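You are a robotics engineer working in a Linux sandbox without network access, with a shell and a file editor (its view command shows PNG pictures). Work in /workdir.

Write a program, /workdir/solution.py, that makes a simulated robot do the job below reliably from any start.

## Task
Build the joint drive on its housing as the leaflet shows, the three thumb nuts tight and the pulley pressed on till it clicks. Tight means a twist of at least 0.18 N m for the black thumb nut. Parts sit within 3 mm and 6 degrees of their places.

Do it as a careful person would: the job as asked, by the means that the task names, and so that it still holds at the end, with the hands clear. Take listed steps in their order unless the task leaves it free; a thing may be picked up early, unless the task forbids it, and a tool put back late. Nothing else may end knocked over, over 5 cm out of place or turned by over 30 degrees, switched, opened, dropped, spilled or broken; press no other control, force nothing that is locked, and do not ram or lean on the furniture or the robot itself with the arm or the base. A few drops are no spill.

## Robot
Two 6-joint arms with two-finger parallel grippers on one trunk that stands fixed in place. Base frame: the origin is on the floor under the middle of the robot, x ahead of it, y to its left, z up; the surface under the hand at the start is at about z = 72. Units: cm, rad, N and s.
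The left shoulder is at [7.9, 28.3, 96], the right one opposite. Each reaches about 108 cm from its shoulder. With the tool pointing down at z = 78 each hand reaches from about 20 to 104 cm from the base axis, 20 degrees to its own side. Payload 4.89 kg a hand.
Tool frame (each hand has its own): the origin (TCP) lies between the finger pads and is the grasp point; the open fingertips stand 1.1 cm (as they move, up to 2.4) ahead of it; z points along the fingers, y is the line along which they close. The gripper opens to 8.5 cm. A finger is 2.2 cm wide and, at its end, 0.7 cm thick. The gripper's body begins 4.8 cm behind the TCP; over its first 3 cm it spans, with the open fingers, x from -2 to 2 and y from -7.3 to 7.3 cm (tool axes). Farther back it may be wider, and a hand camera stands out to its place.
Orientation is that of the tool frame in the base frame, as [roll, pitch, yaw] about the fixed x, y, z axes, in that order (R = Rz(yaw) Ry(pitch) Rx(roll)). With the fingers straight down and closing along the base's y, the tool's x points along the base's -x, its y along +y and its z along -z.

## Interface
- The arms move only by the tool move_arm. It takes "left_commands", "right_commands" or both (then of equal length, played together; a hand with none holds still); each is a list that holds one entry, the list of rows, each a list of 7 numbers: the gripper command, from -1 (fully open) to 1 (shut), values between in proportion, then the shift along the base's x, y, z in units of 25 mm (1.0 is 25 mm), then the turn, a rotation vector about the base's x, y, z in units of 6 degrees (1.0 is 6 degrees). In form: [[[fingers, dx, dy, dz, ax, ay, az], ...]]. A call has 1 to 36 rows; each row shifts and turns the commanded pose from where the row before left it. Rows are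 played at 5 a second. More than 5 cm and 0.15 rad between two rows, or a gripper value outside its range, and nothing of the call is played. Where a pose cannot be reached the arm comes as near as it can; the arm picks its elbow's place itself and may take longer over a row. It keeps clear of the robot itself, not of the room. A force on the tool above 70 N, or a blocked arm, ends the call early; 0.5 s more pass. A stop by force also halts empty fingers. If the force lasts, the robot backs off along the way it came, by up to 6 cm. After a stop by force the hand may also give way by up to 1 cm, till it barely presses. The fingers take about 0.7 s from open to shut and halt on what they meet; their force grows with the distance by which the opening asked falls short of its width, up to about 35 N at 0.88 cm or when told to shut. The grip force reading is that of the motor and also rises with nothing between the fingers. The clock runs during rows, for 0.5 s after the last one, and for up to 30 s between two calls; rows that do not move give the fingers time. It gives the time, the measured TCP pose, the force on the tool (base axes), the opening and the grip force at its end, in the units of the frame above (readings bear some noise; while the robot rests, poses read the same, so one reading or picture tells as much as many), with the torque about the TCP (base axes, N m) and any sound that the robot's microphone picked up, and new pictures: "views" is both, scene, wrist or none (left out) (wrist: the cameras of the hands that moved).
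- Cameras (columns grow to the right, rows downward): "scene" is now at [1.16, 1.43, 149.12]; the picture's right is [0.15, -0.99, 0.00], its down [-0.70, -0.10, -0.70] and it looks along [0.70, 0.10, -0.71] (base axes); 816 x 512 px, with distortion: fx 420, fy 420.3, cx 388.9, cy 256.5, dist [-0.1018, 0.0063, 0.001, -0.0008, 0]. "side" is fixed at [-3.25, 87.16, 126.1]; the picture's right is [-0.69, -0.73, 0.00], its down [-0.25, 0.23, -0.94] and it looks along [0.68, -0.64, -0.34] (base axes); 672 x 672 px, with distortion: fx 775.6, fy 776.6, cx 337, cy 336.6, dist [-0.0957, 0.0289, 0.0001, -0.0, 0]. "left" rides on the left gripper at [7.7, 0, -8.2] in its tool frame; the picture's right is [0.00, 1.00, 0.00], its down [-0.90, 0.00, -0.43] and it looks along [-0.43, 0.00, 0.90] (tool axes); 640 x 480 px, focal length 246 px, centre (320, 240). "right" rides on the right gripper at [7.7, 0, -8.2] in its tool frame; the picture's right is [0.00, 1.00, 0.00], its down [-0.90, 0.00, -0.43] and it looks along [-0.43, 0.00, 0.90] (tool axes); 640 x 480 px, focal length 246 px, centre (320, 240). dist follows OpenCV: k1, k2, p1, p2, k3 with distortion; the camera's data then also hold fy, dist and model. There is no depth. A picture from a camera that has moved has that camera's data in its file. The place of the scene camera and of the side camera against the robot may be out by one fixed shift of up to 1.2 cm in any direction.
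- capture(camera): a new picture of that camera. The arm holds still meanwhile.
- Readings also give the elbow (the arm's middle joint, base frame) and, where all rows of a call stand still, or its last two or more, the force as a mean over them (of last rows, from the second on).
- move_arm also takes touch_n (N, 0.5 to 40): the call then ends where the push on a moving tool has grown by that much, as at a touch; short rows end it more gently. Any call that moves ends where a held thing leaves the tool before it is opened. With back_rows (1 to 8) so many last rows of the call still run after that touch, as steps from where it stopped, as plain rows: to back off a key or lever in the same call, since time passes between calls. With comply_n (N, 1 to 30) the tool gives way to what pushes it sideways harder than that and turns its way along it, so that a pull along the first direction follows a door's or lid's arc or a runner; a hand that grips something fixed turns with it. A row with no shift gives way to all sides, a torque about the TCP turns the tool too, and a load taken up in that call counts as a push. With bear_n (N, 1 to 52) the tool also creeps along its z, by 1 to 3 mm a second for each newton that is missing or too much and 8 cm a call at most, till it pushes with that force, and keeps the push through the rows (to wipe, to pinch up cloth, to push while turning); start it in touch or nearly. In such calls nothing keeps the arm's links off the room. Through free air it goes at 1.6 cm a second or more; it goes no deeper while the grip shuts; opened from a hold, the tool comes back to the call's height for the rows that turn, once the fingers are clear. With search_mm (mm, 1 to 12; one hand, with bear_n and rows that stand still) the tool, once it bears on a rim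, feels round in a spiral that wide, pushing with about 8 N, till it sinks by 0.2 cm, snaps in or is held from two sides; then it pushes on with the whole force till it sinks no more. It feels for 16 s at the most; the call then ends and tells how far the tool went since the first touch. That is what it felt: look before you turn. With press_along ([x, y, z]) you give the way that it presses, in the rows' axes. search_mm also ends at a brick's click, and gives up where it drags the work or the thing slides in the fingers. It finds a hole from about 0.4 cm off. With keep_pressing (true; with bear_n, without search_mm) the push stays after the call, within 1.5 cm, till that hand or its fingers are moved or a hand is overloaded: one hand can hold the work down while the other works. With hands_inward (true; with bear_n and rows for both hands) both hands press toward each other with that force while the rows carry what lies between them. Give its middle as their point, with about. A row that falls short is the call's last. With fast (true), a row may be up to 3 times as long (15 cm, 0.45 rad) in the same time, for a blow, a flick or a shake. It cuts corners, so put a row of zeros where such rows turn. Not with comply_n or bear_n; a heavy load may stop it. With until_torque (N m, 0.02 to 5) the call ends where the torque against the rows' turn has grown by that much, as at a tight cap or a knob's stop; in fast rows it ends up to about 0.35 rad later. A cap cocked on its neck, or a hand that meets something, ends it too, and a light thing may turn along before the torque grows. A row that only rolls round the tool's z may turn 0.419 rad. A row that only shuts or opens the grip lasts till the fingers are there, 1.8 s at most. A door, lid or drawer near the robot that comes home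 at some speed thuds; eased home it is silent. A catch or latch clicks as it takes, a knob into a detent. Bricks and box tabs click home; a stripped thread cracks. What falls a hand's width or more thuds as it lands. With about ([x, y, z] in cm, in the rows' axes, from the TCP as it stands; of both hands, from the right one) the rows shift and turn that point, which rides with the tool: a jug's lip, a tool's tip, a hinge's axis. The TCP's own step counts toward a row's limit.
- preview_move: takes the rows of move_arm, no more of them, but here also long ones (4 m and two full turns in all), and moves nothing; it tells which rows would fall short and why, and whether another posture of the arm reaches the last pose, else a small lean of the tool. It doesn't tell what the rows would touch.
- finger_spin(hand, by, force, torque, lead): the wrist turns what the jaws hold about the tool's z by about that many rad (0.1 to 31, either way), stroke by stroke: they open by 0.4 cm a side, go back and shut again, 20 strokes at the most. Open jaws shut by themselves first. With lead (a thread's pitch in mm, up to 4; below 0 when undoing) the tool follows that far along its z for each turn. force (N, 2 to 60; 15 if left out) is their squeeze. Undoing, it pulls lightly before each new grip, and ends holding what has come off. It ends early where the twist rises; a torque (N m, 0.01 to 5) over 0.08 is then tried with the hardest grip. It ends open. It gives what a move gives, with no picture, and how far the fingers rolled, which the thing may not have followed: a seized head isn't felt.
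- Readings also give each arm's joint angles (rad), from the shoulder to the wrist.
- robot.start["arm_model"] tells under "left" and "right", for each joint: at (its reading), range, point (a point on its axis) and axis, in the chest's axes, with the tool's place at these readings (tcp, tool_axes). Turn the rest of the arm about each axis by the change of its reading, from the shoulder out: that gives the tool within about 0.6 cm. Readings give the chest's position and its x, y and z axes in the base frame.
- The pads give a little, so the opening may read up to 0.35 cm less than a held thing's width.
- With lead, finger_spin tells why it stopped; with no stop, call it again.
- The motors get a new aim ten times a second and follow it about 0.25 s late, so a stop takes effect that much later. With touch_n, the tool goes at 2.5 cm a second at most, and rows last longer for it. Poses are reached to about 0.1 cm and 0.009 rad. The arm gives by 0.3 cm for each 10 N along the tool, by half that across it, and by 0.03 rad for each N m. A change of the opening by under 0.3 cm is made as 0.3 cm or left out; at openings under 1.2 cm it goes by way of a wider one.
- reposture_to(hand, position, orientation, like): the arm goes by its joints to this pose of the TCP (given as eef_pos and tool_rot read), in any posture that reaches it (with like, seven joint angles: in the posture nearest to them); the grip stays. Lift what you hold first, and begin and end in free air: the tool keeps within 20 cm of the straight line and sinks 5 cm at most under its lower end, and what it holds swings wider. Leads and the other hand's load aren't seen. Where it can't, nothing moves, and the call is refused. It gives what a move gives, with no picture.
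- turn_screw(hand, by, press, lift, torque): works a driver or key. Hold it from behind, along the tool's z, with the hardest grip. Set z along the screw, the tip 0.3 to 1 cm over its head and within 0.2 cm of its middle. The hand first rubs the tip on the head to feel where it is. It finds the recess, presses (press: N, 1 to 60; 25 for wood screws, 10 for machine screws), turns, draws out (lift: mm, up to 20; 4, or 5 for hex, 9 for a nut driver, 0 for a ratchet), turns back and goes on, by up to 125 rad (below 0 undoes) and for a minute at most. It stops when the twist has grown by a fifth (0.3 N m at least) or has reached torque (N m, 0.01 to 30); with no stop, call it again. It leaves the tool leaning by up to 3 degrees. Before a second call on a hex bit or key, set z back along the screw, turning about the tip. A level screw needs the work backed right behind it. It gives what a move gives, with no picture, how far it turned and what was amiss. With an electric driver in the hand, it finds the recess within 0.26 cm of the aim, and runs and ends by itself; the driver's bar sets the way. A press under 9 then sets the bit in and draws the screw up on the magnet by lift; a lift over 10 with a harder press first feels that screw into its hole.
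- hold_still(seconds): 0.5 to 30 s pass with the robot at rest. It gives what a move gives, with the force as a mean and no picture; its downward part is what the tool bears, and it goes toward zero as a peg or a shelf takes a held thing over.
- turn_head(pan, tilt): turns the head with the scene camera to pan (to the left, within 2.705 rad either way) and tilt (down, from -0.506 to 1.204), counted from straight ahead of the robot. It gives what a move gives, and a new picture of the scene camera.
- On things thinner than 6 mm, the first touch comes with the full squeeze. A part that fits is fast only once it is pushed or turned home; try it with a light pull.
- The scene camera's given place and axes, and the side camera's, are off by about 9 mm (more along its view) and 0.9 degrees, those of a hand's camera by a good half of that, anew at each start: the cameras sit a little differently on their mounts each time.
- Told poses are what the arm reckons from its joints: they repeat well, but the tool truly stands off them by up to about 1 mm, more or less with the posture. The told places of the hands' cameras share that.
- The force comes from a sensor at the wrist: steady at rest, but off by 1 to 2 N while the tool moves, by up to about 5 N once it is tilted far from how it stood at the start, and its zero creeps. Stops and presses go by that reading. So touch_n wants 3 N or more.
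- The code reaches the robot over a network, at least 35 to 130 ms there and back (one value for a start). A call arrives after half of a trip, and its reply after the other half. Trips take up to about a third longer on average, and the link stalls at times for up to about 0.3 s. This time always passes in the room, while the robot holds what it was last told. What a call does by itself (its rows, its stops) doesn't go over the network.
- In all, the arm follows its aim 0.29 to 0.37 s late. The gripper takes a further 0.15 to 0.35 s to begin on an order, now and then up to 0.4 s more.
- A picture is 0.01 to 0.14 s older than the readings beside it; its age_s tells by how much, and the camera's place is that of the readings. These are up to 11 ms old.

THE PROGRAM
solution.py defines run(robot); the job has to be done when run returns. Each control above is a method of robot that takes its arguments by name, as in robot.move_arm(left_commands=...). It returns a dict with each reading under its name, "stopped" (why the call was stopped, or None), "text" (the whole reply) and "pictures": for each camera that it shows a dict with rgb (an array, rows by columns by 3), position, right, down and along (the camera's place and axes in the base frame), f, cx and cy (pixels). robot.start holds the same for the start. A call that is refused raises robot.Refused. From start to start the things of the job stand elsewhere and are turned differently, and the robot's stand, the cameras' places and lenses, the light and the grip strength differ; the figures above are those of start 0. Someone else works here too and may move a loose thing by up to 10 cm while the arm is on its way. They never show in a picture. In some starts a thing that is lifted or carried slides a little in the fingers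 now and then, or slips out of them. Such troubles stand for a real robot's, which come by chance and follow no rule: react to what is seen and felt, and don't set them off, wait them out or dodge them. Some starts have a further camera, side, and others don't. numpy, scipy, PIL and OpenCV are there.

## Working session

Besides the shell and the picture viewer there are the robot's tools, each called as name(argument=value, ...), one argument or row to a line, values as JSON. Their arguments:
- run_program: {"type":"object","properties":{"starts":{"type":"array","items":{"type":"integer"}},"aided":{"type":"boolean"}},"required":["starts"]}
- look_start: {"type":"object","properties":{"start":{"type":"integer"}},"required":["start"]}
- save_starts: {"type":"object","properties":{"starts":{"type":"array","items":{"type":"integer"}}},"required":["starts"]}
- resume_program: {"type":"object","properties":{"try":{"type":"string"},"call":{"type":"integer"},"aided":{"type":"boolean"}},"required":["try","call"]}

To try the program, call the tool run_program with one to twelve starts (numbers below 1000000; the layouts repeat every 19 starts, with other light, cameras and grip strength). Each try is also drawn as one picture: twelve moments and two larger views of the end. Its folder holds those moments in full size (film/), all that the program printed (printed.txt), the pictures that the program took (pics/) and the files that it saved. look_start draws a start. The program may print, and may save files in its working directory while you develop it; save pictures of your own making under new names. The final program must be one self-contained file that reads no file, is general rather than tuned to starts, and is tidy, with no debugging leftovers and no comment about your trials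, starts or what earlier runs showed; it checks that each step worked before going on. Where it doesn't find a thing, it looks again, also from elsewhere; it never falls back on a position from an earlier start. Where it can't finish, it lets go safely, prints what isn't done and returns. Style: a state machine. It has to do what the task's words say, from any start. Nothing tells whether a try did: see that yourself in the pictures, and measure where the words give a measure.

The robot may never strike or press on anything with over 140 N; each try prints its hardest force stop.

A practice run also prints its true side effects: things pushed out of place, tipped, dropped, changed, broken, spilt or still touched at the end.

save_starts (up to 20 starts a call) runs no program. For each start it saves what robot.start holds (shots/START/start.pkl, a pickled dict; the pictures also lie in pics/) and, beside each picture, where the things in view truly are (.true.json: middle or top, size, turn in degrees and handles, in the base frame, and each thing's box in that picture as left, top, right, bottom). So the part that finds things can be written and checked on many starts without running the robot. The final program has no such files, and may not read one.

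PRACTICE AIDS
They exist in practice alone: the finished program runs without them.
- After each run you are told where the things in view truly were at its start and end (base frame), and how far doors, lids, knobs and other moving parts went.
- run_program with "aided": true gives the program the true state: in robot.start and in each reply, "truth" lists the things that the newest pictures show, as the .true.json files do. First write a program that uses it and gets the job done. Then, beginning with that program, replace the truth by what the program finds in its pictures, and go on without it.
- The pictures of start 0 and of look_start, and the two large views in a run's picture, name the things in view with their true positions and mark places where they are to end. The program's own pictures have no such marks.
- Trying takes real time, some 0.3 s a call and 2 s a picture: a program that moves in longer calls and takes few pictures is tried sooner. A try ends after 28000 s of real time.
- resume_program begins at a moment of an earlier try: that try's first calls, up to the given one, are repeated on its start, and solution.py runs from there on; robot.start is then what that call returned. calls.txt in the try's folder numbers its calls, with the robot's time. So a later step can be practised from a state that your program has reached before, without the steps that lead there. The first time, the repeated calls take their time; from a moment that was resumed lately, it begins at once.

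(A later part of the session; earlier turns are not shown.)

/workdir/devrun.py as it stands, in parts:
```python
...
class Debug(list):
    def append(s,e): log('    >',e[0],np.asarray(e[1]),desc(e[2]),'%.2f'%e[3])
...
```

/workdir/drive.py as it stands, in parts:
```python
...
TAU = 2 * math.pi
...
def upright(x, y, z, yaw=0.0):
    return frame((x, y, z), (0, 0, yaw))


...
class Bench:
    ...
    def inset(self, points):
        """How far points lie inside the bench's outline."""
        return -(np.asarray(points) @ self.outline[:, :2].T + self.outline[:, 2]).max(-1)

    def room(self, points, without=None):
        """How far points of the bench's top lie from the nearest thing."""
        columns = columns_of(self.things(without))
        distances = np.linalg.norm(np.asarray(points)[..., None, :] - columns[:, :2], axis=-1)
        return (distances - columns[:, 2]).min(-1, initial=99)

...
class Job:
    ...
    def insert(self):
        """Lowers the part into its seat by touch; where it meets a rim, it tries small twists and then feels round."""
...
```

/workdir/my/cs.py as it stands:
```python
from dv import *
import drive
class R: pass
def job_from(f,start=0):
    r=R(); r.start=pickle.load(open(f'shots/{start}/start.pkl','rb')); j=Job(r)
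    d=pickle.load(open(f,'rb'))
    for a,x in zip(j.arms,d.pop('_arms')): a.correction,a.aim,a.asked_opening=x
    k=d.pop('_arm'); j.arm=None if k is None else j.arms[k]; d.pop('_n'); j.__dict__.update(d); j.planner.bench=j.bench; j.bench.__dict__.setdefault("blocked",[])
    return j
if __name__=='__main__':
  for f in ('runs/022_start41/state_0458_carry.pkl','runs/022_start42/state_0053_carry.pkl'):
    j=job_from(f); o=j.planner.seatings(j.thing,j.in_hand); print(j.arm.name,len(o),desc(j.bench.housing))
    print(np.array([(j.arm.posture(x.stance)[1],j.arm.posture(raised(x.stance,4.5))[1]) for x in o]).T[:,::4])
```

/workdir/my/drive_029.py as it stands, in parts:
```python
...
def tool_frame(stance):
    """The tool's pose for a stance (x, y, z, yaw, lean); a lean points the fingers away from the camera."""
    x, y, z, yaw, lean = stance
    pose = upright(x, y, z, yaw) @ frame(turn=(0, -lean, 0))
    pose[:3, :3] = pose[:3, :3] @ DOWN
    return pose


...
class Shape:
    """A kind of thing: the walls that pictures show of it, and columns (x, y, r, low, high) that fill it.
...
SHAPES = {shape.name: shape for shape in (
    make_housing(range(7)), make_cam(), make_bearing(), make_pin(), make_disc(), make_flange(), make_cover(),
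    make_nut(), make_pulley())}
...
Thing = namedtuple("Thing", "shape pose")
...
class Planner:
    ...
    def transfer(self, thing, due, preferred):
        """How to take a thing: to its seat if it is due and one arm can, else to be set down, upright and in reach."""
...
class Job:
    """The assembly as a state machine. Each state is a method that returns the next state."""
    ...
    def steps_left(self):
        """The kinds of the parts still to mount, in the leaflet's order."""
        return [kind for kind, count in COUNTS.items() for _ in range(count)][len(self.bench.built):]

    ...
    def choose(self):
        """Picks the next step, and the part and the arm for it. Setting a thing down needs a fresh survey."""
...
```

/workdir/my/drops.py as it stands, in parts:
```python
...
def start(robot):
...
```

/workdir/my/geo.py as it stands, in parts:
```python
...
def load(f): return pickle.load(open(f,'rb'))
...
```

```bash
cd /workdir && python3 my/lint.py final.py | grep -E "undefined|long|unused (glob|meth|attr)|shadow" | grep -vE " (shape|kind|hole|name)$"; ls -t my/*.py | head -20; ls runs | sed 's/_start.*//' | uniq -c | tail -12; diff <(sed -n '/^def grasp_stance/,/^def raised/p' my/src_029/50_plan.py) <(sed -n '/^def grasp_stance/,/^def raised/p' src/50_plan.py); diff my/src_029/50_plan.py src/50_plan.py | wc -l
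```

```text
unused globals {'run'}
my/t28.py
my/e33.py
my/t27.py
my/e32.py
my/t26.py
my/t25.py
my/t24.py
my/drops.py
my/e31.py
my/final_029.py
my/drive_029.py
my/force_rough.py
my/t20.py
my/e30.py
my/t23.py
my/t22.py
my/t21.py
my/cs.py
my/drive_027.py
my/final_027.py
      1 018
      8 019
      2 020
      4 021
      8 022
      8 023
      8 024
     12 025
     12 026
     12 027
      3 029
     12 030
1,3c1,3
< def grasp_stance(thing, yaw, lean=0.0, offset=0.0):
<     """The stance in which the fingers close on a thing; when they lean, their lower corners do."""
<     grip = GRIPS[thing.shape.name]
---
> def grasp_stance(thing, yaw, lean=0.0, offset=0.0, grips=GRIPS):
>     """The stance in which the fingers close on a thing; when they lean against its axis, their lower corners do."""
>     grip = grips[thing.shape.name]
6,7c6,8
<     stance = np.array([0, 0, 0, yaw, lean])
<     stance[:3] = (thing.pose[:3, 3] + np.r_[polar(offset, yaw), height]
---
>     slant = thing.pose @ upright(0, 0, 0, -yaw_of(thing.pose))
>     stance = np.r_[0, 0, 0, stance_of(slant @ tool_frame((0, 0, 0, yaw, lean)))[3:]]
>     stance[:3] = (apply(slant, np.r_[polar(offset, yaw), height])
73
```

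```bash
cd /workdir && diff my/src_029/50_plan.py src/50_plan.py; diff my/src_029/60_job.py src/60_job.py; ls runs/029_start1007 | head -30
```

```text
23,25c23,27
< # A round thing in a tight spot may be taken at any yaw and off its middle, if it is only to be set down elsewhere.
< ROUGH_GRIPS = {**GRIPS, **{name: GRIPS[name]._replace(yaws=turns(32), offsets=(0, 0.4, -0.4))
<                            for name in ("cam", "bearing", "flange", "cover", "nut", "pulley")}}
---
> # Grips for a thing in a tight spot that is only to be set down elsewhere: a round one at any yaw and off its middle,
> # a lying pin by its ends.
> ROUGH_GRIPS = {name: GRIPS[name]._replace(yaws=turns(32), offsets=(0, 0.4, -0.4))
>                for name in ("cam", "bearing", "flange", "cover", "nut", "pulley")}
> ROUGH_GRIPS["lying pin"] = Grip(2.4, 0.15, turns(2) + TAU / 4, (0, 0.4, -0.4, 0.8, -0.8))
31c33
< Grasp = namedtuple("Grasp", "merit stance opening load")
---
> Grasp = namedtuple("Grasp", "merit stance grip opening load")
76,78c78,80
< def grasp_stance(thing, yaw, lean=0.0, offset=0.0):
<     """The stance in which the fingers close on a thing; when they lean, their lower corners do."""
<     grip = GRIPS[thing.shape.name]
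---
> def grasp_stance(thing, yaw, lean=0.0, offset=0.0, grips=GRIPS):
>     """The stance in which the fingers close on a thing; when they lean against its axis, their lower corners do."""
>     grip = grips[thing.shape.name]
81,82c83,85
<     stance = np.array([0, 0, 0, yaw, lean])
<     stance[:3] = (thing.pose[:3, 3] + np.r_[polar(offset, yaw), height]
---
>     slant = thing.pose @ upright(0, 0, 0, -yaw_of(thing.pose))
>     stance = np.r_[0, 0, 0, stance_of(slant @ tool_frame((0, 0, 0, yaw, lean)))[3:]]
>     stance[:3] = (apply(slant, np.r_[polar(offset, yaw), height])
146c149,151
<         shape, grip = thing.shape, grips[thing.shape.name]
---
>         shape, grip = thing.shape, grips.get(thing.shape.name)
>         if not grip or righting and not shape.righted:
>             return
149c154
<             stance = grasp_stance(thing, yaw_of(thing.pose) + turn, lean, offset)
---
>             stance = grasp_stance(thing, yaw_of(thing.pose) + turn, lean, offset, grips)
152c157
<             hold = inv(tool_frame(stance)) @ (thing.pose if shape.symmetry else turned_by(thing.pose, turn))
---
>             hold = inv(tool_frame(stance)) @ thing.pose @ upright(0, 0, 0, 0 if shape.symmetry else turn)
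158,159c163,164
<                     merit = min(clear, 1.2) + 0.5 * play - 0.6 * abs(offset) - 2 * abs(lean)
<                     yield from (Grasp(merit, stance, grip.width + play, load) for load in loads)
---
>                     merit = min(clear, 1.2) + 0.5 * play - 0.6 * abs(offset) - 2 * abs(lean) - 10 * abs(hold[1, 2])
>                     yield from (Grasp(merit, stance, grip, grip.width + play, load) for load in loads)
162c167
<         """Whether the hand can stand a held thing on the bare bench."""
---
>         """Whether the fingers meet a thing at about one height, and can stand it on the bare bench."""
164c169
<         return (abs(load.pose[1, 2]) < 0.01 and -1 < stance[4] < 0.8
---
>         return (abs(load.pose[1, 2]) * width < 0.7 and -1 < stance[4] < 0.8
212c217
<         grasps = list(self.grasps(thing, leans, righting, grips)) if thing.shape.righted or not righting else []
---
>         grasps = list(self.grasps(thing, leans, righting, grips))
215c220
<                 if self.staging(arm, thing, grasp.load):
---
>                 if self.staging(arm, thing, grasp.load, grasp.grip.width):
226c231
<     def staging(self, arm, thing, load):
---
>     def staging(self, arm, thing, load, width):
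235c240
<         columns, width = columns_of(bench.things(thing)), GRIPS[thing.shape.name].width
---
>         columns = columns_of(bench.things(thing))
7a8
> SEARCH_TURNS = (-1.6, 0, 1.6)
30a32
>         self.drive_searched = True
35a38
>         self.grip = None
111,112c114,115
<         """Whether the fingers stand as wide as the chosen thing's grip."""
<         return abs(self.arm.opening - GRIPS[self.thing.shape.name].width + 0.1) < 0.4
---
>         """Whether the fingers stand as wide as the chosen grip."""
>         return abs(self.arm.opening - self.grip.width + 0.1) < 0.4
203c206
<         self.survey_is_fresh = True
---
>         self.survey_is_fresh, self.drive_searched = True, self.seat is None
215a219,220
>         if bench.missing(steps[0]) and not self.drive_searched:
>             return self.search_drive
234a240,260
>     def search_drive(self):
>         """Looks at the drive from three sides for a part that may have fallen onto it."""
>         bench, kind = self.bench, self.steps_left()[0]
>         self.drive_searched = True
>         views = [self.overview(turn, 0) for turn in SEARCH_TURNS]
>         bench.follow_housing(views)
>         thing = bench.find_fallen(views, kind)
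>         if not thing:
>             return self.choose
>         seat = bench.seat_of(thing)
>         if seat is not None and kind not in SEATED_WITHIN:
>             bench.built.append((thing.shape, seat))
>             return self.advance(f"{kind} mounted: it fell into its seat")
>         self.thing = thing
>         bench.replace(None, thing)
>         self.plan = self.planner.transfer(self.thing, False, self.arm)
>         if not self.plan:
>             return self.setback(f"the {kind} on the drive can't be taken", self.choose)
>         self.use(self.plan.arm)
>         return self.pick
> 
262c288,289
<         above = shape.height - GRIPS[shape.name].height + 1.2
---
>         self.grip = grasp.grip
>         above = shape.height - self.grip.height + 1.2
285c312
<         staging = self.planner.staging(arm, self.thing, self.load)
---
>         staging = self.planner.staging(arm, self.thing, self.load, self.grip.width)
408c435
<     def overview(self):
---
>     def overview(self, turn=0.0, most_ahead=7):
411,413c438,440
<         for ahead in (7, 4, 0, -4):
<             heading = arm.posture(np.r_[bench.housing[:3, 3], 0, 0])[0]
<             stance = np.r_[bench.housing[:2, 3] + polar(ahead, heading), bench.level + 17, heading, 0]
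---
>         yaw = arm.posture(np.r_[bench.housing[:3, 3], 0, 0])[0] + turn
>         for ahead in most_ahead - np.array((0, 3, 7, 11)):
>             stance = np.r_[bench.housing[:2, 3] + polar(ahead, yaw), bench.level + 17, yaw, 0]
446c473
<         self.thing = Thing(shape, pose)
---
>         self.grip = GRIPS["nut"]
0002_survey_none.vw
0004_survey_none.vw
0006_survey_none.vw
0008_survey_none.vw
0011_survey_none.vw
0013_survey_none.vw
0015_survey_none.vw
0017_survey_none.vw
0019_calibrate_none.vw
0021_calibrate_none.vw
0023_calibrate_none.vw
0025_calibrate_none.vw
0028_calibrate_none.vw
0030_calibrate_none.vw
0032_calibrate_none.vw
0034_calibrate_none.vw
0036_look_cam.vw
0040_pick_cam.vw
0042_align_cam.vw
0047_release_cam.vw
0050_look_bearing.vw
0054_pick_bearing.vw
0056_align_bearing.vw
0061_release_bearing.vw
0063_look_pin.vw
0067_pick_pin.vw
0069_align_pin.vw
0074_release_pin.vw
0077_look_pin.vw
0081_pick_pin.vw
```

```bash
cd /workdir && ls runs/02[5-9]_*/state_* | sed 's/.*state_[0-9]*_//' | sort | uniq -c; grep -n "pickle" devrun.py | head; ls runs/02[5-9]_*/*look_l* runs/02[5-9]_*/*look_up* 2>/dev/null | wc -l
```

```text
    405 carry.pkl
    540 choose.pkl
     55 set_down.pkl
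     63 survey.pkl
     50 tighten.pkl
2:import pickle, time, sys, math, traceback, numpy as np, cv2
36:        pickle.dump(dict(png=png,told=v.told,tool=v.tool,f=v.focal,c=v.centre,opening=v.opening,correction=arm.correction,arm=arm.name,pose=arm.pose,aim=arm.aim,truth=R.truth,in_hand=job.load and job.load.pose,H=job.bench.housing,level=job.bench.level,built=[(a.name,b) for a,b in job.bench.built],loose=[(a.name,b) for a,b in job.bench.loose]),open(f,'wb'))
48:                pickle.dump(d,open(f'state_{R.n:04d}_{name}.pkl','wb'))
54:        d=pickle.load(open(resume,'rb'))
0
```

```bash
cd /workdir && cat > my/t29.py <<'E'
from cs import *
import drive_029 as old, multiprocessing as mp, copy
def conv(j):
    o=old.Job(j.robot)
    for a,b in zip(o.arms,j.arms): a.correction,a.aim=b.correction,b.aim
    def th(t): return t and old.Thing(old.SHAPES.get(t.shape.name) or old.Shape(t.shape.name,[],t.shape.columns),t.pose)
    B,b=o.bench,j.bench; B.level,B.outline,B.housing=b.level,b.outline,b.housing; B.leaflet,B.rack=th(b.leaflet),th(b.rack)
    B.loose=[th(t) for t in b.loose]; B.built=[(old.SHAPES[s.name],p) for s,p in b.built]; return o
def one(f):
    s=int(os.path.dirname(f).split('start')[1])%19
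    try: j=job_from(f,s)
    except Exception as e: return f,'ERR '+repr(e)[:60]
    j.bench.loose=[Thing(SHAPES[t.shape.name],t.pose) for t in j.bench.loose]; j.bench.built=[(SHAPES[a.name],p) for a,p in j.bench.built]
    o=conv(j); out=[]
    for t,u in zip(j.bench.loose,o.bench.loose):
        if t.shape.righted or t.shape.kind==j.steps_left()[:1] or (j.steps_left() and t.shape.kind==j.steps_left()[0] and t.shape.kind!='pin'):
            due=t.shape.name==j.steps_left()[0]
            a=j.planner.transfer(t,due,None); b=o.planner.transfer(u,due,None)
            same=(a is None and b is None) or (a and b and a.arm.name==b.arm.name and a.direct==b.direct and np.allclose(tool_frame(a.grasp.stance),tool_frame(b.grasp.stance),atol=1e-4) and a.grasp.load.shape.name==b.grasp.load.shape.name)
            out.append((t.shape.name,bool(same)) if same else (t.shape.name,a and (a.merit,a.grasp.stance),b and (b.merit,b.grasp.stance)))
    return f,out
if __name__=='__main__':
    fs=sorted(glob.glob('runs/02[679]_*/state_*choose.pkl'))
    import collections; C=collections.Counter()
    with mp.Pool(2) as p:
        for f,r in p.imap(one,fs):
            if isinstance(r,str): C[r]+=1; continue
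            for x in r:
                if x[1] is True: C[x[0]]+=1
                else: print(f,x)
    print(C)
E
time OMP_NUM_THREADS=1 python3 my/t29.py 2>&1 | tail -20 | cut -c1-260
```

```text
runs/029_start5/state_0256_choose.pkl ('flange', (np.float64(5.325530961599094), array([ 84.862, -18.966,  75.927,   0.552,   0.   ])), (np.float64(5.325530961599093), array([ 84.862, -18.966,  75.927,   6.573,   0.   ])))
Counter({'nut': 96, 'pulley': 57, 'cam': 22, 'bearing': 22, 'disc': 17, 'flange': 17, 'cover': 15})
real	1m13.274s
user	2m23.086s
sys	0m0.693s
```

```bash
cd /workdir && cat > my/t30.py <<'E'
from t29 import *
def one(a):
    f,seed=a; s=int(os.path.dirname(f).split('start')[1])%19; j=job_from(f,s); rng=np.random.default_rng(seed)
    j.bench.loose=[Thing(SHAPES[t.shape.name],t.pose) for t in j.bench.loose]; j.bench.built=[(SHAPES[a.name],p) for a,p in j.bench.built]
    out=[]
    for name in ('lying pin','lying nut','leaning nut','upturned nut'):
        while True:
            p=rng.uniform((58,-35),(95,35))
            if j.bench.room(p)>2 and j.bench.inset(p)>3: break
        t=Thing(SHAPES[name],upright(*p,j.bench.level,rng.uniform(0,TAU))); j.bench.loose.append(t); o=conv(j); u=o.bench.loose[-1]
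        a=j.planner.transfer(t,False,None); b=o.planner.transfer(u,False,None); j.bench.loose.pop()
        same=(a is None and b is None) or (a and b and abs(a.merit-b.merit)<1e-6 and a.grasp.load.shape.name==b.grasp.load.shape.name)
        out.append((name+(' none' if a is None else ''),True) if same else (name,a and (a.merit,a.grasp.grip.width,a.grasp.load.shape.name),b and (b.merit,b.grasp.load.shape.name)))
    return f,out
if __name__=='__main__':
    fs=sorted(glob.glob('runs/02[67]_*/state_*choose.pkl'))[::6]
    import collections; C=collections.Counter()
    with mp.Pool(2) as p:
        for f,r in p.imap(one,[(f,i) for i,f in enumerate(fs)]):
            for x in r:
                if x[1] is True: C[x[0]]+=1
                else: print(f,x)
    print(C)
E
time OMP_NUM_THREADS=1 python3 my/t30.py 2>&1 | tail -20 | cut -c1-260
```

```text
Counter({'lying pin': 44, 'upturned nut': 44, 'lying nut': 42, 'leaning nut': 38, 'leaning nut none': 6, 'lying nut none': 2})
real	0m33.177s
user	1m3.470s
sys	0m0.487s
```

```bash
cd /workdir && cat > my/drops.json <<'E'
{"real":1500,"seed":101,"straight":0.3,"off":2.5,"plans":{
"1":{"cam":1,"bearing":2,"disc":3},"2":{"cam":1,"bearing":2,"disc":3},"6":{"pin":3},"7":{"pin":3},
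"9":{"pin":3},"10":{"pin":3,"disc":2},
"13":{"disc":3,"flange":1,"cover":2},"14":{"disc":3,"flange":1,"cover":2},"15":{"cover":2,"nut":3},"16":{"nut":4,"pulley":2},
"17":{"nut":3,"pulley":3},"18":{"pulley":4}}}
E
cat > solution.py <<'E'
import sys; sys.path.insert(0,'/workdir'); sys.path.insert(0,'/workdir/my')
import drops
def run(robot): drops.start(robot)
E
rm -rf my/src_031; cp -r src my/src_031
```

```text
(no output)
```

run_program(
  starts=[1,2,6,7,9,10,13,14,15,16,17,18],
  aided=true,
)

```text
start 1: the program ran to its end; ended at 533 s after 280 calls; force stops 0; side effects: none; picture: runs/031_start1/film.png
truly, at the start (base frame, cm): drive housing middle [76.9, -1.6, 76.6], turned 38.0 degrees; brass cam middle [83.3, -34.8, 72.5], turned -82.0 degrees; ball bearing middle [86.8, -26.1, 72.5], turned -133.0 degrees; orange lobed disc middle [68.1, -24.7, 73.1], turned -106.0 degrees; steel pin middle [57.3, -14.4, 73.2], turned 21.0 degrees; steel pin middle [90.4, 5.1, 73.2], turned 107.0 degrees; steel pin middle [88.7, -7.8, 73.2], turned 138.0 degrees; steel pin middle [73.5, -12.4, 73.2], turned -82.0 degrees; steel pin middle [64.6, -7.1, 73.2], turned 102.0 degrees; steel pin middle [72.2, 20.2, 73.2], turned 92.0 degrees; steel pin middle [71.9, -17.9, 73.2], turned -143.0 degrees; blue output flange middle [63.6, -37.2, 74.1], turned 178.0 degrees; white cover middle [84.5, 21.8, 72.9], turned 29.0 degrees; black thumb nut middle [55.2, -30.7, 73.0], turned -104.0 degrees; black thumb nut middle [59.3, -44.1, 73.0], turned 80.0 degrees; black thumb nut middle [88.9, -20.1, 73.0], turned -12.0 degrees
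truly, at the end (base frame, cm): drive housing middle [76.9, -1.6, 76.6], turned 38.0 degrees; brass cam middle [77.6, -2.0, 78.0], turned 41.0 degrees; ball bearing middle [77.6, -2.0, 78.0], turned -69.0 degrees; orange lobed disc middle [77.6, -2.0, 78.6], turned -81.0 degrees; steel pin middle [80.5, 0.3, 77.9], turned -7.0 degrees; steel pin middle [75.6, -5.8, 77.9], turned 32.0 degrees; steel pin middle [77.4, 1.8, 77.9], turned 136.0 degrees; steel pin middle [73.5, -3.1, 77.9], turned -86.0 degrees; steel pin middle [81.3, -3.1, 77.9], turned 151.0 degrees; steel pin middle [74.3, 0.3, 77.9], turned 164.0 degrees; steel pin middle [79.1, -5.8, 77.9], turned -145.0 degrees; blue output flange middle [63.6, -37.2, 74.1], turned 178.0 degrees; white cover middle [84.5, 21.8, 72.9], turned 29.0 degrees; black thumb nut middle [55.2, -30.7, 73.0], turned -104.0 degrees; black thumb nut middle [59.3, -44.1, 73.0], turned 80.0 degrees; black thumb nut middle [88.9, -20.1, 73.0], turned -12.0 degrees
                                                                                                                                        ^^^^^^^^^^^^
drops.Done

t 532.5 real 508 calls 280 | setback: the pin slipped out of the fingers | disc mounted: it fell into its seat

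start 2: the program ran to its end; ended at 248 s after 128 calls; force stops 0; side effects: none; picture: runs/031_start2/film.png
truly, at the start (base frame, cm): drive housing middle [74.6, -10.5, 76.6], turned 94.0 degrees; brass cam middle [68.1, -38.0, 72.5], turned -112.0 degrees; ball bearing middle [64.8, 4.4, 72.5], turned -78.0 degrees; orange lobed disc middle [89.6, 3.6, 73.1], turned -44.0 degrees; steel pin middle [76.5, 7.6, 73.2], turned -86.0 degrees; steel pin middle [76.8, 33.1, 73.2], turned 7.0 degrees; steel pin middle [58.3, -3.0, 73.2], turned 135.0 degrees; steel pin middle [82.1, 8.1, 73.2], turned -136.0 degrees; steel pin middle [71.6, 30.3, 73.2], turned -126.0 degrees; steel pin middle [74.8, 11.1, 73.2], turned 127.0 degrees; steel pin middle [79.9, 3.9, 73.2], turned -27.0 degrees; blue output flange middle [90.1, -30.4, 74.1], turned 60.0 degrees; white cover middle [84.6, 24.9, 72.9], turned 85.0 degrees; black thumb nut middle [69.9, -21.6, 73.0], turned 142.0 degrees; black thumb nut middle [84.6, -21.4, 73.0], turned 118.0 degrees; black thumb nut middle [59.4, -20.4, 73.0], turned -24.0 degrees
truly, at the end (base frame, cm): drive housing middle [74.6, -10.5, 76.6], turned 94.0 degrees; brass cam middle [61.5, -13.4, 73.0], turned -85.0 degrees; ball bearing middle [64.8, 4.4, 72.5], turned -78.0 degrees; orange lobed disc middle [89.6, 3.6, 73.1], turned -44.0 degrees; steel pin middle [76.5, 7.6, 73.2], turned -86.0 degrees; steel pin middle [76.8, 33.1, 73.2], turned 7.0 degrees; steel pin middle [58.3, -3.0, 73.2], turned 135.0 degrees; steel pin middle [82.1, 8.1, 73.2], turned -136.0 degrees; steel pin middle [71.6, 30.3, 73.2], turned -126.0 degrees; steel pin middle [74.8, 11.1, 73.2], turned 127.0 degrees; steel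 pin middle [79.9, 3.9, 73.2], turned -27.0 degrees; blue output flange middle [90.1, -30.4, 74.1], turned 60.0 degrees; white cover middle [84.6, 24.9, 72.9], turned 85.0 degrees; black thumb nut middle [69.9, -21.6, 73.0], turned 142.0 degrees; black thumb nut middle [84.6, -21.4, 73.0], turned 118.0 degrees; black thumb nut middle [59.4, -20.4, 73.0], turned -24.0 degrees
 state = state()
  File "/workdir/devrun.py", line 49, in g
    return fn(self)
  File "/workdir/my/drops.py", line 43, in mysearch
    raise Done()
drops.Done

t 247.4 real 249 calls 128 | setback: the cam met something before it stood | setback: the cam isn't where it was

start 6: the program ran to its end; ended at 599 s after 323 calls; force stops 0; side effects: none; picture: runs/031_start6/film.png
truly, at the start (base frame, cm): drive housing middle [82.6, -15.3, 76.6], turned -45.0 degrees; brass cam middle [80.9, 10.8, 72.5], turned -95.0 degrees; ball bearing middle [65.5, 4.8, 72.5], turned 22.0 degrees; orange lobed disc middle [94.0, -34.1, 73.1], turned -117.0 degrees; steel pin middle [87.3, 11.2, 73.2], turned 61.0 degrees; steel pin middle [76.8, 5.0, 73.2], turned -121.0 degrees; steel pin middle [74.2, 33.9, 73.2], turned 138.0 degrees; steel pin middle [82.7, 5.2, 73.2], turned 147.0 degrees; steel pin middle [61.9, 21.4, 73.2], turned -146.0 degrees; steel pin middle [61.0, -4.2, 73.2], turned -16.0 degrees; steel pin middle [74.3, 8.1, 73.2], turned 72.0 degrees; blue output flange middle [67.2, -36.2, 74.1], turned 174.0 degrees; white cover middle [84.3, 26.7, 72.9], turned 127.0 degrees; black thumb nut middle [70.9, -27.0, 73.0], turned 92.0 degrees; black thumb nut middle [68.2, -18.5, 73.0], turned -4.0 degrees; black thumb nut middle [77.6, -40.9, 73.0], turned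 -114.0 degrees
truly, at the end (base frame, cm): drive housing middle [77.7, -10.2, 76.6], turned -67.0 degrees; brass cam middle [77.1, -10.7, 78.0], turned -67.0 degrees; ball bearing middle [77.1, -10.7, 78.0], turned 14.0 degrees; orange lobed disc middle [94.0, -34.1, 73.1], turned -117.0 degrees; steel pin middle [74.0, -7.8, 77.9], turned 47.0 degrees; steel pin middle [75.1, -14.0, 77.9], turned -148.0 degrees; steel pin middle [80.8, -11.6, 77.9], turned 113.0 degrees; steel pin middle [78.5, -14.1, 77.9], turned 94.0 degrees; steel pin middle [73.1, -11.2, 77.9], turned -175.0 degrees; steel pin middle [80.3, -8.2, 77.9], turned -114.0 degrees; steel pin middle [77.2, -6.5, 77.9], turned 70.0 degrees; blue output flange middle [67.2, -36.2, 74.1], turned 174.0 degrees; white cover middle [84.3, 26.7, 72.9], turned 127.0 degrees; black thumb nut middle [70.9, -27.0, 73.0], turned 92.0 degrees; black thumb nut middle [68.2, -18.5, 73.0], turned -4.0 degrees; black thumb nut middle [77.6, -40.9, 73.0], turned -114.0 degrees
                                                                                                                                        ^^^^^^^^^^^^
drops.Done

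t 598.9 real 598 calls 323 | setback: not found: pin

start 7: the program ran to its end; ended at 688 s after 365 calls; force stops 0; side effects: none; picture: runs/031_start7/film.png
truly, at the start (base frame, cm): drive housing middle [76.7, 4.3, 76.6], turned -84.0 degrees; brass cam middle [65.5, -9.7, 72.5], turned -137.0 degrees; ball bearing middle [67.7, -15.3, 72.5], turned -14.0 degrees; orange lobed disc middle [87.5, -29.5, 73.1], turned -134.0 degrees; steel pin middle [75.2, 42.7, 73.2], turned -69.0 degrees; steel pin middle [61.7, 20.7, 73.2], turned 140.0 degrees; steel pin middle [64.0, 12.3, 73.2], turned 147.0 degrees; steel pin middle [61.8, -13.3, 73.2], turned 38.0 degrees; steel pin middle [70.5, 14.2, 73.2], turned 145.0 degrees; steel pin middle [73.8, 14.4, 73.2], turned -170.0 degrees; steel pin middle [75.1, -12.3, 73.2], turned 35.0 degrees; blue output flange middle [62.3, 0.8, 74.1], turned 70.0 degrees; white cover middle [84.3, 31.8, 72.9], turned 167.0 degrees; black thumb nut middle [86.4, 4.0, 73.0], turned 4.0 degrees; black thumb nut middle [95.6, -16.2, 73.0], turned 143.0 degrees; black thumb nut middle [90.6, 18.6, 73.0], turned -179.0 degrees
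truly, at the end (base frame, cm): drive housing middle [76.7, 4.3, 76.6], turned -84.0 degrees; brass cam middle [76.0, 3.9, 78.0], turned -83.0 degrees; ball bearing middle [76.1, 4.0, 78.0], turned 9.0 degrees; orange lobed disc middle [87.5, -29.5, 73.1], turned -134.0 degrees; steel pin middle [78.3, 3.0, 78.0], turned -55.0 degrees; steel pin middle [77.4, 8.0, 77.9], turned 134.0 degrees; steel pin middle [72.0, 4.8, 77.9], turned 142.0 degrees; steel pin middle [73.9, 7.7, 77.9], turned 35.0 degrees; steel pin middle [73.1, 1.5, 77.9], turned -27.0 degrees; steel pin middle [71.4, 5.2, 72.5], turned 106.0 degrees; steel pin middle [76.4, 0.3, 77.9], turned 32.0 degrees; blue output flange middle [62.3, 0.8, 74.1], turned 70.0 degrees; white cover middle [84.3, 31.8, 72.9], turned 167.0 degrees; black thumb nut middle [86.4, 4.0, 73.0], turned 4.0 degrees; black thumb nut middle [95.6, -16.2, 73.0], turned 143.0 degrees; black thumb nut middle [90.6, 18.6, 73.0], turned -179.0 degrees
t 687.6 real 646 calls 365 |  be taken | setback: no pin was found that can be taken | setback: not found: pin | setback: the pin on the drive can't be taken | setback: the pin on the drive can't be taken | setback: no pin was found that can be taken | setback: the pin on the drive can't be taken | setback: no pin was found that can be taken | setback: the pin on the drive can't be taken | setback: no pin was found that can be taken | not done: mounting pin, pin, disc, flange, cover, nut, nut, nut, pulley; tightening 3 nuts

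start 9: the program ran to its end; ended at 783 s after 413 calls; force stops 0; side effects: none; picture: runs/031_start9/film.png
truly, at the start (base frame, cm): drive housing middle [76.1, 7.8, 76.6], turned -46.0 degrees; brass cam middle [68.8, -5.6, 72.5], turned -166.0 degrees; ball bearing middle [82.6, -23.6, 72.5], turned 144.0 degrees; orange lobed disc middle [93.9, -5.4, 73.1], turned -128.0 degrees; steel pin middle [72.9, 21.0, 73.2], turned 56.0 degrees; steel pin middle [59.8, 5.3, 73.2], turned 62.0 degrees; steel pin middle [62.1, 12.8, 73.2], turned 57.0 degrees; steel pin middle [59.4, 21.6, 73.2], turned 120.0 degrees; steel pin middle [64.6, 6.1, 73.2], turned 157.0 degrees; steel pin middle [88.2, 11.5, 73.2], turned -20.0 degrees; steel pin middle [98.0, 4.6, 73.2], turned 81.0 degrees; blue output flange middle [77.4, -14.9, 74.1], turned -88.0 degrees; white cover middle [87.6, 25.1, 72.9], turned 97.0 degrees; black thumb nut middle [74.1, -24.5, 73.0], turned -63.0 degrees; black thumb nut middle [80.8, -5.2, 73.0], turned -176.0 degrees; black thumb nut middle [63.0, -16.7, 73.0], turned 41.0 degrees
truly, at the end (base frame, cm): drive housing middle [75.7, 8.2, 76.6], turned -35.0 degrees; brass cam middle [75.6, 7.5, 78.0], turned -35.0 degrees; ball bearing middle [75.6, 7.5, 78.0], turned 161.0 degrees; orange lobed disc middle [93.9, -5.4, 73.1], turned -128.0 degrees; steel pin middle [73.4, 11.1, 77.9], turned 35.0 degrees; steel pin middle [76.8, 11.3, 77.9], turned 61.0 degrees; steel pin middle [75.6, 3.6, 77.9], turned 88.0 degrees; steel pin middle [79.2, 8.8, 77.9], turned 112.0 degrees; steel pin middle [71.4, 8.3, 77.9], turned 84.0 degrees; steel pin middle [72.4, 4.9, 77.9], turned -27.0 degrees; steel pin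 middle [78.6, 5.3, 77.9], turned 107.0 degrees; blue output flange middle [77.4, -14.9, 74.1], turned -88.0 degrees; white cover middle [87.6, 25.1, 72.9], turned 97.0 degrees; black thumb nut middle [74.1, -24.5, 73.0], turned -63.0 degrees; black thumb nut middle [80.8, -5.2, 73.0], turned -176.0 degrees; black thumb nut middle [63.0, -16.7, 73.0], turned 41.0 degrees
                                                                                                                                        ^^^^^^^^^^^^
drops.Done

t 782.6 real 737 calls 413 | setback: the pin slipped out of the fingers | setback: the pin slipped out of the fingers

start 10: the program ran to its end; ended at 827 s after 431 calls; force stops 0; side effects: none; picture: runs/031_start10/film.png
truly, at the start (base frame, cm): drive housing middle [64.9, -6.1, 76.6], turned 31.0 degrees; brass cam middle [90.6, -22.2, 72.5], turned -102.0 degrees; ball bearing middle [97.1, -46.2, 72.5], turned -49.0 degrees; orange lobed disc middle [98.5, -31.7, 73.1], turned 170.0 degrees; steel pin middle [75.7, 1.0, 73.2], turned 110.0 degrees; steel pin middle [86.2, -5.8, 73.2], turned -63.0 degrees; steel pin middle [95.3, -7.1, 73.2], turned -75.0 degrees; steel pin middle [85.9, 4.4, 73.2], turned 58.0 degrees; steel pin middle [68.8, -16.8, 73.2], turned -27.0 degrees; steel pin middle [77.0, -7.8, 73.2], turned -160.0 degrees; steel pin middle [73.1, 22.5, 73.2], turned -133.0 degrees; blue output flange middle [68.7, -36.4, 74.1], turned -20.0 degrees; white cover middle [88.0, 19.6, 72.9], turned -163.0 degrees; black thumb nut middle [81.7, -23.3, 73.0], turned -112.0 degrees; black thumb nut middle [82.3, -18.4, 73.0], turned 164.0 degrees; black thumb nut middle [91.1, -15.1,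 73.0], turned 125.0 degrees
truly, at the end (base frame, cm): drive housing middle [64.8, -5.7, 76.6], turned 32.0 degrees; brass cam middle [65.5, -6.1, 78.0], turned 39.0 degrees; ball bearing middle [65.4, -6.1, 78.0], turned -15.0 degrees; orange lobed disc middle [65.4, -6.1, 78.6], turned -152.0 degrees; steel pin middle [62.4, -3.5, 77.9], turned -40.0 degrees; steel pin middle [69.0, -7.7, 77.9], turned -47.0 degrees; steel pin middle [63.1, -9.7, 77.9], turned -20.0 degrees; steel pin middle [65.7, -2.4, 77.9], turned 65.0 degrees; steel pin middle [61.3, -6.8, 77.9], turned 66.0 degrees; steel pin middle [68.6, -4.2, 77.9], turned -145.0 degrees; steel pin middle [66.5, -10.1, 77.9], turned -160.0 degrees; blue output flange middle [68.7, -36.4, 74.1], turned -20.0 degrees; white cover middle [88.0, 19.6, 72.9], turned -163.0 degrees; black thumb nut middle [81.7, -23.3, 73.0], turned -112.0 degrees; black thumb nut middle [82.3, -18.4, 73.0], turned 164.0 degrees; black thumb nut middle [91.1, -15.1, 73.0], turned 125.0 degrees
                                                                                                                                        ^^^^^^^^^^^^
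drops.Done

t 827.2 real 744 calls 431 | pin mounted: it fell into its seat | setback: the disc isn't between the fingers | setback: not found: disc | setback: the disc isn't between the fingers | disc mounted: it fell into its seat

start 13: the program ran to its end; ended at 528 s after 282 calls; force stops 0; side effects: none; picture: runs/031_start13/film.png
truly, at the start (base frame, cm): drive housing middle [77.9, 7.6, 76.6], turned -96.0 degrees; brass cam middle [66.6, 23.5, 72.5], turned 148.0 degrees; ball bearing middle [87.4, -5.1, 72.5], turned -83.0 degrees; orange lobed disc middle [77.6, -5.3, 73.1], turned 31.0 degrees; steel pin middle [87.0, 9.1, 73.2], turned 59.0 degrees; steel pin middle [68.4, 18.8, 73.2], turned 9.0 degrees; steel pin middle [62.6, 20.0, 73.2], turned -58.0 degrees; steel pin middle [65.7, 38.8, 73.2], turned -29.0 degrees; steel pin middle [60.5, 8.5, 73.2], turned -19.0 degrees; steel pin middle [64.8, 12.3, 73.2], turned -89.0 degrees; steel pin middle [91.0, 37.9, 73.2], turned 25.0 degrees; blue output flange middle [88.2, -21.2, 74.1], turned -22.0 degrees; white cover middle [87.4, 25.4, 72.9], turned 117.0 degrees; black thumb nut middle [75.8, 18.0, 73.0], turned -72.0 degrees; black thumb nut middle [71.9, -27.9, 73.0], turned 75.0 degrees; black thumb nut middle [65.5, -27.3, 73.0], turned -120.0 degrees
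truly, at the end (base frame, cm): drive housing middle [77.9, 7.5, 76.6], turned -96.0 degrees; brass cam middle [77.1, 7.3, 78.0], turned -95.0 degrees; ball bearing middle [77.1, 7.4, 78.0], turned -78.0 degrees; orange lobed disc middle [77.0, 7.4, 78.6], turned 27.0 degrees; steel pin middle [79.2, 11.0, 77.9], turned 53.0 degrees; steel pin middle [73.7, 5.4, 77.9], turned -46.0 degrees; steel pin middle [76.7, 3.6, 77.9], turned -48.0 degrees; steel pin middle [73.3, 8.9, 77.9], turned -62.0 degrees; steel pin middle [81.1, 8.1, 77.9], turned -36.0 degrees; steel pin middle [75.7, 11.4, 77.9], turned -129.0 degrees; steel pin middle [80.0, 4.9, 77.9], turned 7.0 degrees; blue output flange middle [77.1, 7.6, 80.6], turned 28.0 degrees; white cover middle [76.8, 6.3, 80.6], turned 168.0 degrees; black thumb nut middle [75.8, 18.0, 73.0], turned -72.0 degrees; black thumb nut middle [71.9, -27.9, 73.0], turned 75.0 degrees; black thumb nut middle [65.5, -27.3, 73.0], turned -120.0 degrees
                                                                                                                                        ^^^^^^^^^^^^
drops.Done

t 527.9 real 543 calls 282 | disc mounted: it fell into its seat | setback: not found: cover | setback: not found: cover | cover mounted: it fell into its seat

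start 14: the program ran to its end; ended at 1045 s after 535 calls; force stops 0; side effects: none; picture: runs/031_start14/film.png
truly, at the start (base frame, cm): drive housing middle [82.4, -1.2, 76.6], turned 90.0 degrees; brass cam middle [92.8, -24.7, 72.5], turned 169.0 degrees; ball bearing middle [71.8, -24.6, 72.5], turned 110.0 degrees; orange lobed disc middle [97.8, -15.5, 73.1], turned 84.0 degrees; steel pin middle [74.2, -8.7, 73.2], turned 82.0 degrees; steel pin middle [86.8, -14.7, 73.2], turned 90.0 degrees; steel pin middle [70.5, 8.8, 73.2], turned 63.0 degrees; steel pin middle [82.6, 36.2, 73.2], turned -91.0 degrees; steel pin middle [72.0, 0.1, 73.2], turned -152.0 degrees; steel pin middle [63.9, 12.7, 73.2], turned 6.0 degrees; steel pin middle [66.1, 8.7, 73.2], turned -63.0 degrees; blue output flange middle [87.3, -33.5, 74.1], turned 157.0 degrees; white cover middle [90.7, 15.2, 72.9], turned -167.0 degrees; black thumb nut middle [79.1, -13.0, 73.0], turned -39.0 degrees; black thumb nut middle [66.4, -24.7, 73.0], turned -139.0 degrees; black thumb nut middle [68.1, -5.6, 73.0], turned -36.0 degrees
truly, at the end (base frame, cm): drive housing middle [77.6, 5.0, 76.6], turned 68.0 degrees; brass cam middle [78.4, 5.0, 78.0], turned 68.0 degrees; ball bearing middle [78.4, 5.0, 78.0], turned 125.0 degrees; orange lobed disc middle [78.4, 4.9, 78.6], turned 130.0 degrees; steel pin middle [81.6, 2.5, 77.9], turned 82.0 degrees; steel pin middle [75.3, 2.0, 77.9], turned 88.0 degrees; steel pin middle [78.6, 0.7, 77.9], turned -168.0 degrees; steel pin middle [82.1, 5.9, 77.9], turned 4.0 degrees; steel pin middle [76.3, 8.2, 77.9], turned -145.0 degrees; steel pin middle [74.3, 5.3, 77.9], turned -55.0 degrees; steel pin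 middle [79.8, 8.4, 77.9], turned -78.0 degrees; blue output flange middle [78.3, 4.7, 80.6], turned -172.0 degrees; white cover middle [71.2, 21.1, 72.9], turned 171.0 degrees; black thumb nut middle [79.1, -13.0, 73.0], turned -39.0 degrees; black thumb nut middle [66.4, -24.7, 73.0], turned -139.0 degrees; black thumb nut middle [68.1, -5.6, 73.0], turned -36.0 degrees
t 1045.2 real 1003 calls 535 | mounted: it fell into its seat | setback: the cover isn't where it was | setback: not found: cover | setback: the cover on the drive can't be taken | setback: no cover was found that can be taken | setback: the cover slipped out of the fingers | setback: the cover isn't between the fingers | setback: the cover isn't between the fingers | setback: the cover isn't between the fingers | setback: the cover isn't between the fingers | not done: mounting cover, nut, nut, nut, pulley; tightening 3 nuts

start 15: the program ran to its end; ended at 725 s after 378 calls; force stops 0; side effects: none; picture: runs/031_start15/film.png
truly, at the start (base frame, cm): drive housing middle [73.6, -4.7, 76.6], turned -65.0 degrees; brass cam middle [58.9, 7.5, 72.5], turned -49.0 degrees; ball bearing middle [86.8, -22.8, 72.5], turned -177.0 degrees; orange lobed disc middle [55.8, -31.5, 73.1], turned -178.0 degrees; steel pin middle [84.7, -1.5, 73.2], turned -172.0 degrees; steel pin middle [84.5, 3.0, 73.2], turned 60.0 degrees; steel pin middle [64.4, 10.0, 73.2], turned -3.0 degrees; steel pin middle [70.0, 6.8, 73.2], turned -177.0 degrees; steel pin middle [59.4, 12.7, 73.2], turned 174.0 degrees; steel pin middle [88.3, -6.2, 73.2], turned 25.0 degrees; steel pin middle [59.8, -1.0, 73.2], turned -78.0 degrees; blue output flange middle [75.2, -35.6, 74.1], turned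 -25.0 degrees; white cover middle [79.7, 19.0, 72.9], turned -110.0 degrees; black thumb nut middle [88.8, -0.5, 73.0], turned 165.0 degrees; black thumb nut middle [70.1, -17.1, 73.0], turned -125.0 degrees; black thumb nut middle [85.9, -17.4, 73.0], turned 73.0 degrees
truly, at the end (base frame, cm): drive housing middle [73.9, -5.4, 76.6], turned -56.0 degrees; brass cam middle [73.4, -6.1, 78.0], turned -57.0 degrees; ball bearing middle [73.4, -6.1, 78.0], turned -125.0 degrees; orange lobed disc middle [73.5, -6.1, 78.6], turned -174.0 degrees; steel pin middle [69.6, -7.3, 77.9], turned -166.0 degrees; steel pin middle [76.0, -2.9, 77.9], turned 68.0 degrees; steel pin middle [72.1, -9.6, 77.9], turned -20.0 degrees; steel pin middle [75.5, -9.1, 77.9], turned -128.0 degrees; steel pin middle [72.7, -1.9, 77.9], turned 171.0 degrees; steel pin middle [77.2, -6.1, 77.9], turned 33.0 degrees; steel pin middle [69.8, -3.8, 77.9], turned -68.0 degrees; blue output flange middle [73.3, -5.8, 80.6], turned 6.0 degrees; white cover middle [73.4, -7.2, 80.6], turned -176.0 degrees; black thumb nut middle [92.2, -12.6, 73.2], turned -37.0 degrees; black thumb nut middle [83.2, -17.3, 73.2], turned 23.0 degrees; black thumb nut middle [73.7, -11.5, 81.9], turned 77.0 degrees
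                                                                                                                                        ^^^^^^^^^^^^
drops.Done

t 725.3 real 704 calls 378 | setback: the pin slipped out of the fingers | cover mounted: it fell into its seat | setback: the fingers met something at the nut | setback: not found: nut

start 16: the program ran to its end; ended at 987 s after 533 calls; force stops 0; side effects: none; picture: runs/031_start16/film.png
truly, at the start (base frame, cm): drive housing middle [80.8, -1.4, 76.6], turned 63.0 degrees; brass cam middle [72.1, -16.9, 72.5], turned -180.0 degrees; ball bearing middle [67.2, 3.2, 72.5], turned 162.0 degrees; orange lobed disc middle [81.5, -25.8, 73.1], turned -157.0 degrees; steel pin middle [79.3, -15.2, 73.2], turned -152.0 degrees; steel pin middle [66.0, -1.6, 73.2], turned 59.0 degrees; steel pin middle [70.7, -4.9, 73.2], turned 77.0 degrees; steel pin middle [72.5, 9.7, 73.2], turned -135.0 degrees; steel pin middle [59.8, 6.7, 73.2], turned 52.0 degrees; steel pin middle [78.4, 18.5, 73.2], turned 4.0 degrees; blue output flange middle [74.1, -38.2, 74.1], turned -59.0 degrees; white cover middle [91.1, 23.2, 72.9], turned -94.0 degrees; black thumb nut middle [84.4, -34.7, 73.0], turned -169.0 degrees; black thumb nut middle [84.4, -14.6, 73.0], turned -19.0 degrees; black thumb nut middle [62.0, -13.3, 73.0], turned -42.0 degrees; red pulley middle [65.1, -28.9, 72.8], turned -149.0 degrees
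truly, at the end (base frame, cm): drive housing middle [76.3, 1.8, 76.6], turned 67.0 degrees; brass cam middle [77.1, 1.8, 78.0], turned 63.0 degrees; ball bearing middle [77.1, 1.8, 78.0], turned 123.0 degrees; orange lobed disc middle [77.1, 1.8, 78.6], turned -173.0 degrees; steel pin middle [77.2, -2.5, 77.9], turned 42.0 degrees; steel pin middle [75.0, 5.0, 77.9], turned -138.0 degrees; steel pin middle [80.8, 2.6, 77.9], turned 122.0 degrees; steel pin middle [78.5, 5.2, 77.9], turned 63.0 degrees; steel pin middle [80.2, -0.8, 77.9], turned -115.0 degrees; steel pin middle [73.1, 2.2, 77.9], turned 4.0 degrees; steel pin middle [74.0, -1.1, 77.9], turned -4.0 degrees; blue output flange middle [77.0, 1.5, 80.6], turned -53.0 degrees; white cover middle [78.1, 2.4, 80.6], turned -53.0 degrees; black thumb nut middle [84.4, -34.7, 73.0], turned -169.0 degrees; black thumb nut middle [62.0, -14.8, 73.2], turned -8.0 degrees; black thumb nut middle [93.5, -25.2, 73.1], turned 48.0 degrees
 state = state()
  File "/workdir/devrun.py", line 49, in g
    return fn(self)
  File "/workdir/my/drops.py", line 43, in mysearch
    raise Done()
drops.Done

t 987.1 real 977 calls 533 | setback: the flange has slid in the fingers | setback: the flange met something before it stood | setback: the nut slipped out of the fingers | setback: the nut isn't between the fingers | setback: not found: pulley | setback: not found: pulley

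start 17: the program ran to its end; ended at 869 s after 461 calls; force stops 0; side effects: drive pulley on the floor; picture: runs/031_start17/film.png
truly, at the start (base frame, cm): drive housing middle [77.1, 5.8, 76.6], turned -15.0 degrees; brass cam middle [89.5, -13.9, 72.5], turned 92.0 degrees; ball bearing middle [91.7, -5.5, 72.5], turned 179.0 degrees; orange lobed disc middle [89.2, -29.0, 73.1], turned 178.0 degrees; steel pin middle [62.8, 26.9, 73.2], turned 3.0 degrees; steel pin middle [66.6, 19.0, 73.2], turned 12.0 degrees; steel pin middle [62.4, 16.9, 73.2], turned -37.0 degrees; steel pin middle [79.7, 25.2, 73.2], turned 117.0 degrees; steel pin middle [78.5, 16.4, 73.2], turned -86.0 degrees; steel pin middle [63.9, 31.2, 73.2], turned -131.0 degrees; steel pin middle [59.9, 11.6, 73.2], turned -107.0 degrees; blue output flange middle [82.2, -6.7, 74.1], turned 4.0 degrees; white cover middle [88.2, 31.9, 72.9], turned 94.0 degrees; black thumb nut middle [84.5, 18.8, 73.0], turned -55.0 degrees; black thumb nut middle [91.4, 14.6, 73.0], turned 166.0 degrees; black thumb nut middle [66.7, -5.9, 73.0], turned 79.0 degrees
truly, at the end (base frame, cm): drive housing middle [76.6, 6.8, 76.6], turned -14.0 degrees; brass cam middle [76.7, 6.0, 78.0], turned -11.0 degrees; ball bearing middle [76.7, 6.0, 78.0], turned -165.0 degrees; orange lobed disc middle [76.7, 6.0, 78.6], turned -133.0 degrees; steel pin middle [78.2, 2.4, 77.9], turned -25.0 degrees; steel pin middle [80.4, 5.1, 77.9], turned -25.0 degrees; steel pin middle [72.5, 5.2, 77.9], turned -1.0 degrees; steel pin middle [73.3, 8.6, 77.9], turned 110.0 degrees; steel pin middle [74.6, 2.5, 77.9], turned -69.0 degrees; steel pin middle [79.6, 8.5, 77.9], turned -138.0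 degrees; steel pin middle [76.5, 10.1, 77.9], turned -25.0 degrees; blue output flange middle [76.4, 6.1, 80.6], turned -13.0 degrees; white cover middle [75.1, 5.7, 80.6], turned 106.0 degrees; black thumb nut middle [113.8, -17.4, 73.2], turned -115.0 degrees; black thumb nut middle [91.4, 14.6, 73.0], turned 166.0 degrees; black thumb nut middle [63.1, -4.6, 73.2], turned -90.0 degrees
 state = state()
  File "/workdir/devrun.py", line 49, in g
    return fn(self)
  File "/workdir/my/drops.py", line 43, in mysearch
    raise Done()
drops.Done

t 869.1 real 876 calls 461 | setback: the bearing met something before it stood | setback: not found: nut | setback: not found: nut | setback: not found: nut, pulley | setback: not found: nut, pulley

start 18: the program ran to its end; ended at 784 s after 444 calls; force stops 0; side effects: drive pulley on the floor; picture: runs/031_start18/film.png
truly, at the start (base frame, cm): drive housing middle [79.9, 5.0, 76.6], turned -90.0 degrees; brass cam middle [63.5, 8.8, 72.5], turned 162.0 degrees; ball bearing middle [95.7, -9.3, 72.5], turned 53.0 degrees; orange lobed disc middle [81.3, -9.4, 73.1], turned 40.0 degrees; steel pin middle [77.7, 21.5, 73.2], turned -61.0 degrees; steel pin middle [63.2, 17.1, 73.2], turned -34.0 degrees; steel pin middle [79.7, 13.6, 73.2], turned -104.0 degrees; steel pin middle [70.7, 35.4, 73.2], turned -164.0 degrees; steel pin middle [69.3, 10.9, 73.2], turned -156.0 degrees; steel pin middle [90.2, 2.0, 73.2], turned 87.0 degrees; steel pin middle [62.5, 2.4, 73.2], turned -17.0 degrees; blue output flange middle [85.8, -21.3, 74.1], turned -74.0 degrees; white cover middle [87.8, 27.6, 72.9], turned 44.0 degrees; black thumb nut middle [76.3, -25.5, 73.0], turned -123.0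 degrees; black thumb nut middle [60.1, -11.6, 73.0], turned 73.0 degrees; black thumb nut middle [94.8, -25.3, 73.0], turned -96.0 degrees
truly, at the end (base frame, cm): drive housing middle [80.0, 5.0, 76.6], turned -90.0 degrees; brass cam middle [79.2, 4.7, 78.0], turned -90.0 degrees; ball bearing middle [79.2, 4.7, 78.0], turned 66.0 degrees; orange lobed disc middle [79.2, 4.7, 78.6], turned 30.0 degrees; steel pin middle [82.3, 2.5, 77.9], turned -74.0 degrees; steel pin middle [76.0, 2.5, 77.9], turned -83.0 degrees; steel pin middle [75.3, 5.9, 77.9], turned 168.0 degrees; steel pin middle [80.9, 8.6, 77.9], turned -177.0 degrees; steel pin middle [79.2, 1.0, 77.9], turned -141.0 degrees; steel pin middle [83.1, 5.9, 77.9], turned 61.0 degrees; steel pin middle [77.5, 8.6, 77.9], turned -25.0 degrees; blue output flange middle [79.2, 5.0, 80.6], turned -29.0 degrees; white cover middle [78.5, 6.2, 80.6], turned 30.0 degrees; black thumb nut middle [76.3, -25.5, 73.0], turned -123.0 degrees; black thumb nut middle [60.1, -11.6, 73.0], turned 73.0 degrees; black thumb nut middle [94.8, -25.3, 73.0], turned -96.0 degrees
 state = state()
  File "/workdir/devrun.py", line 49, in g
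    return fn(self)
  File "/workdir/my/drops.py", line 43, in mysearch
    raise Done()
drops.Done

t 784.1 real 765 calls 444 | setback: the views of the housing don't agree | setback: not found: pin | setback: the flange has slid in the fingers | setback: the flange met something before it stood | setback: not found: pulley | setback: not found: pulley
```

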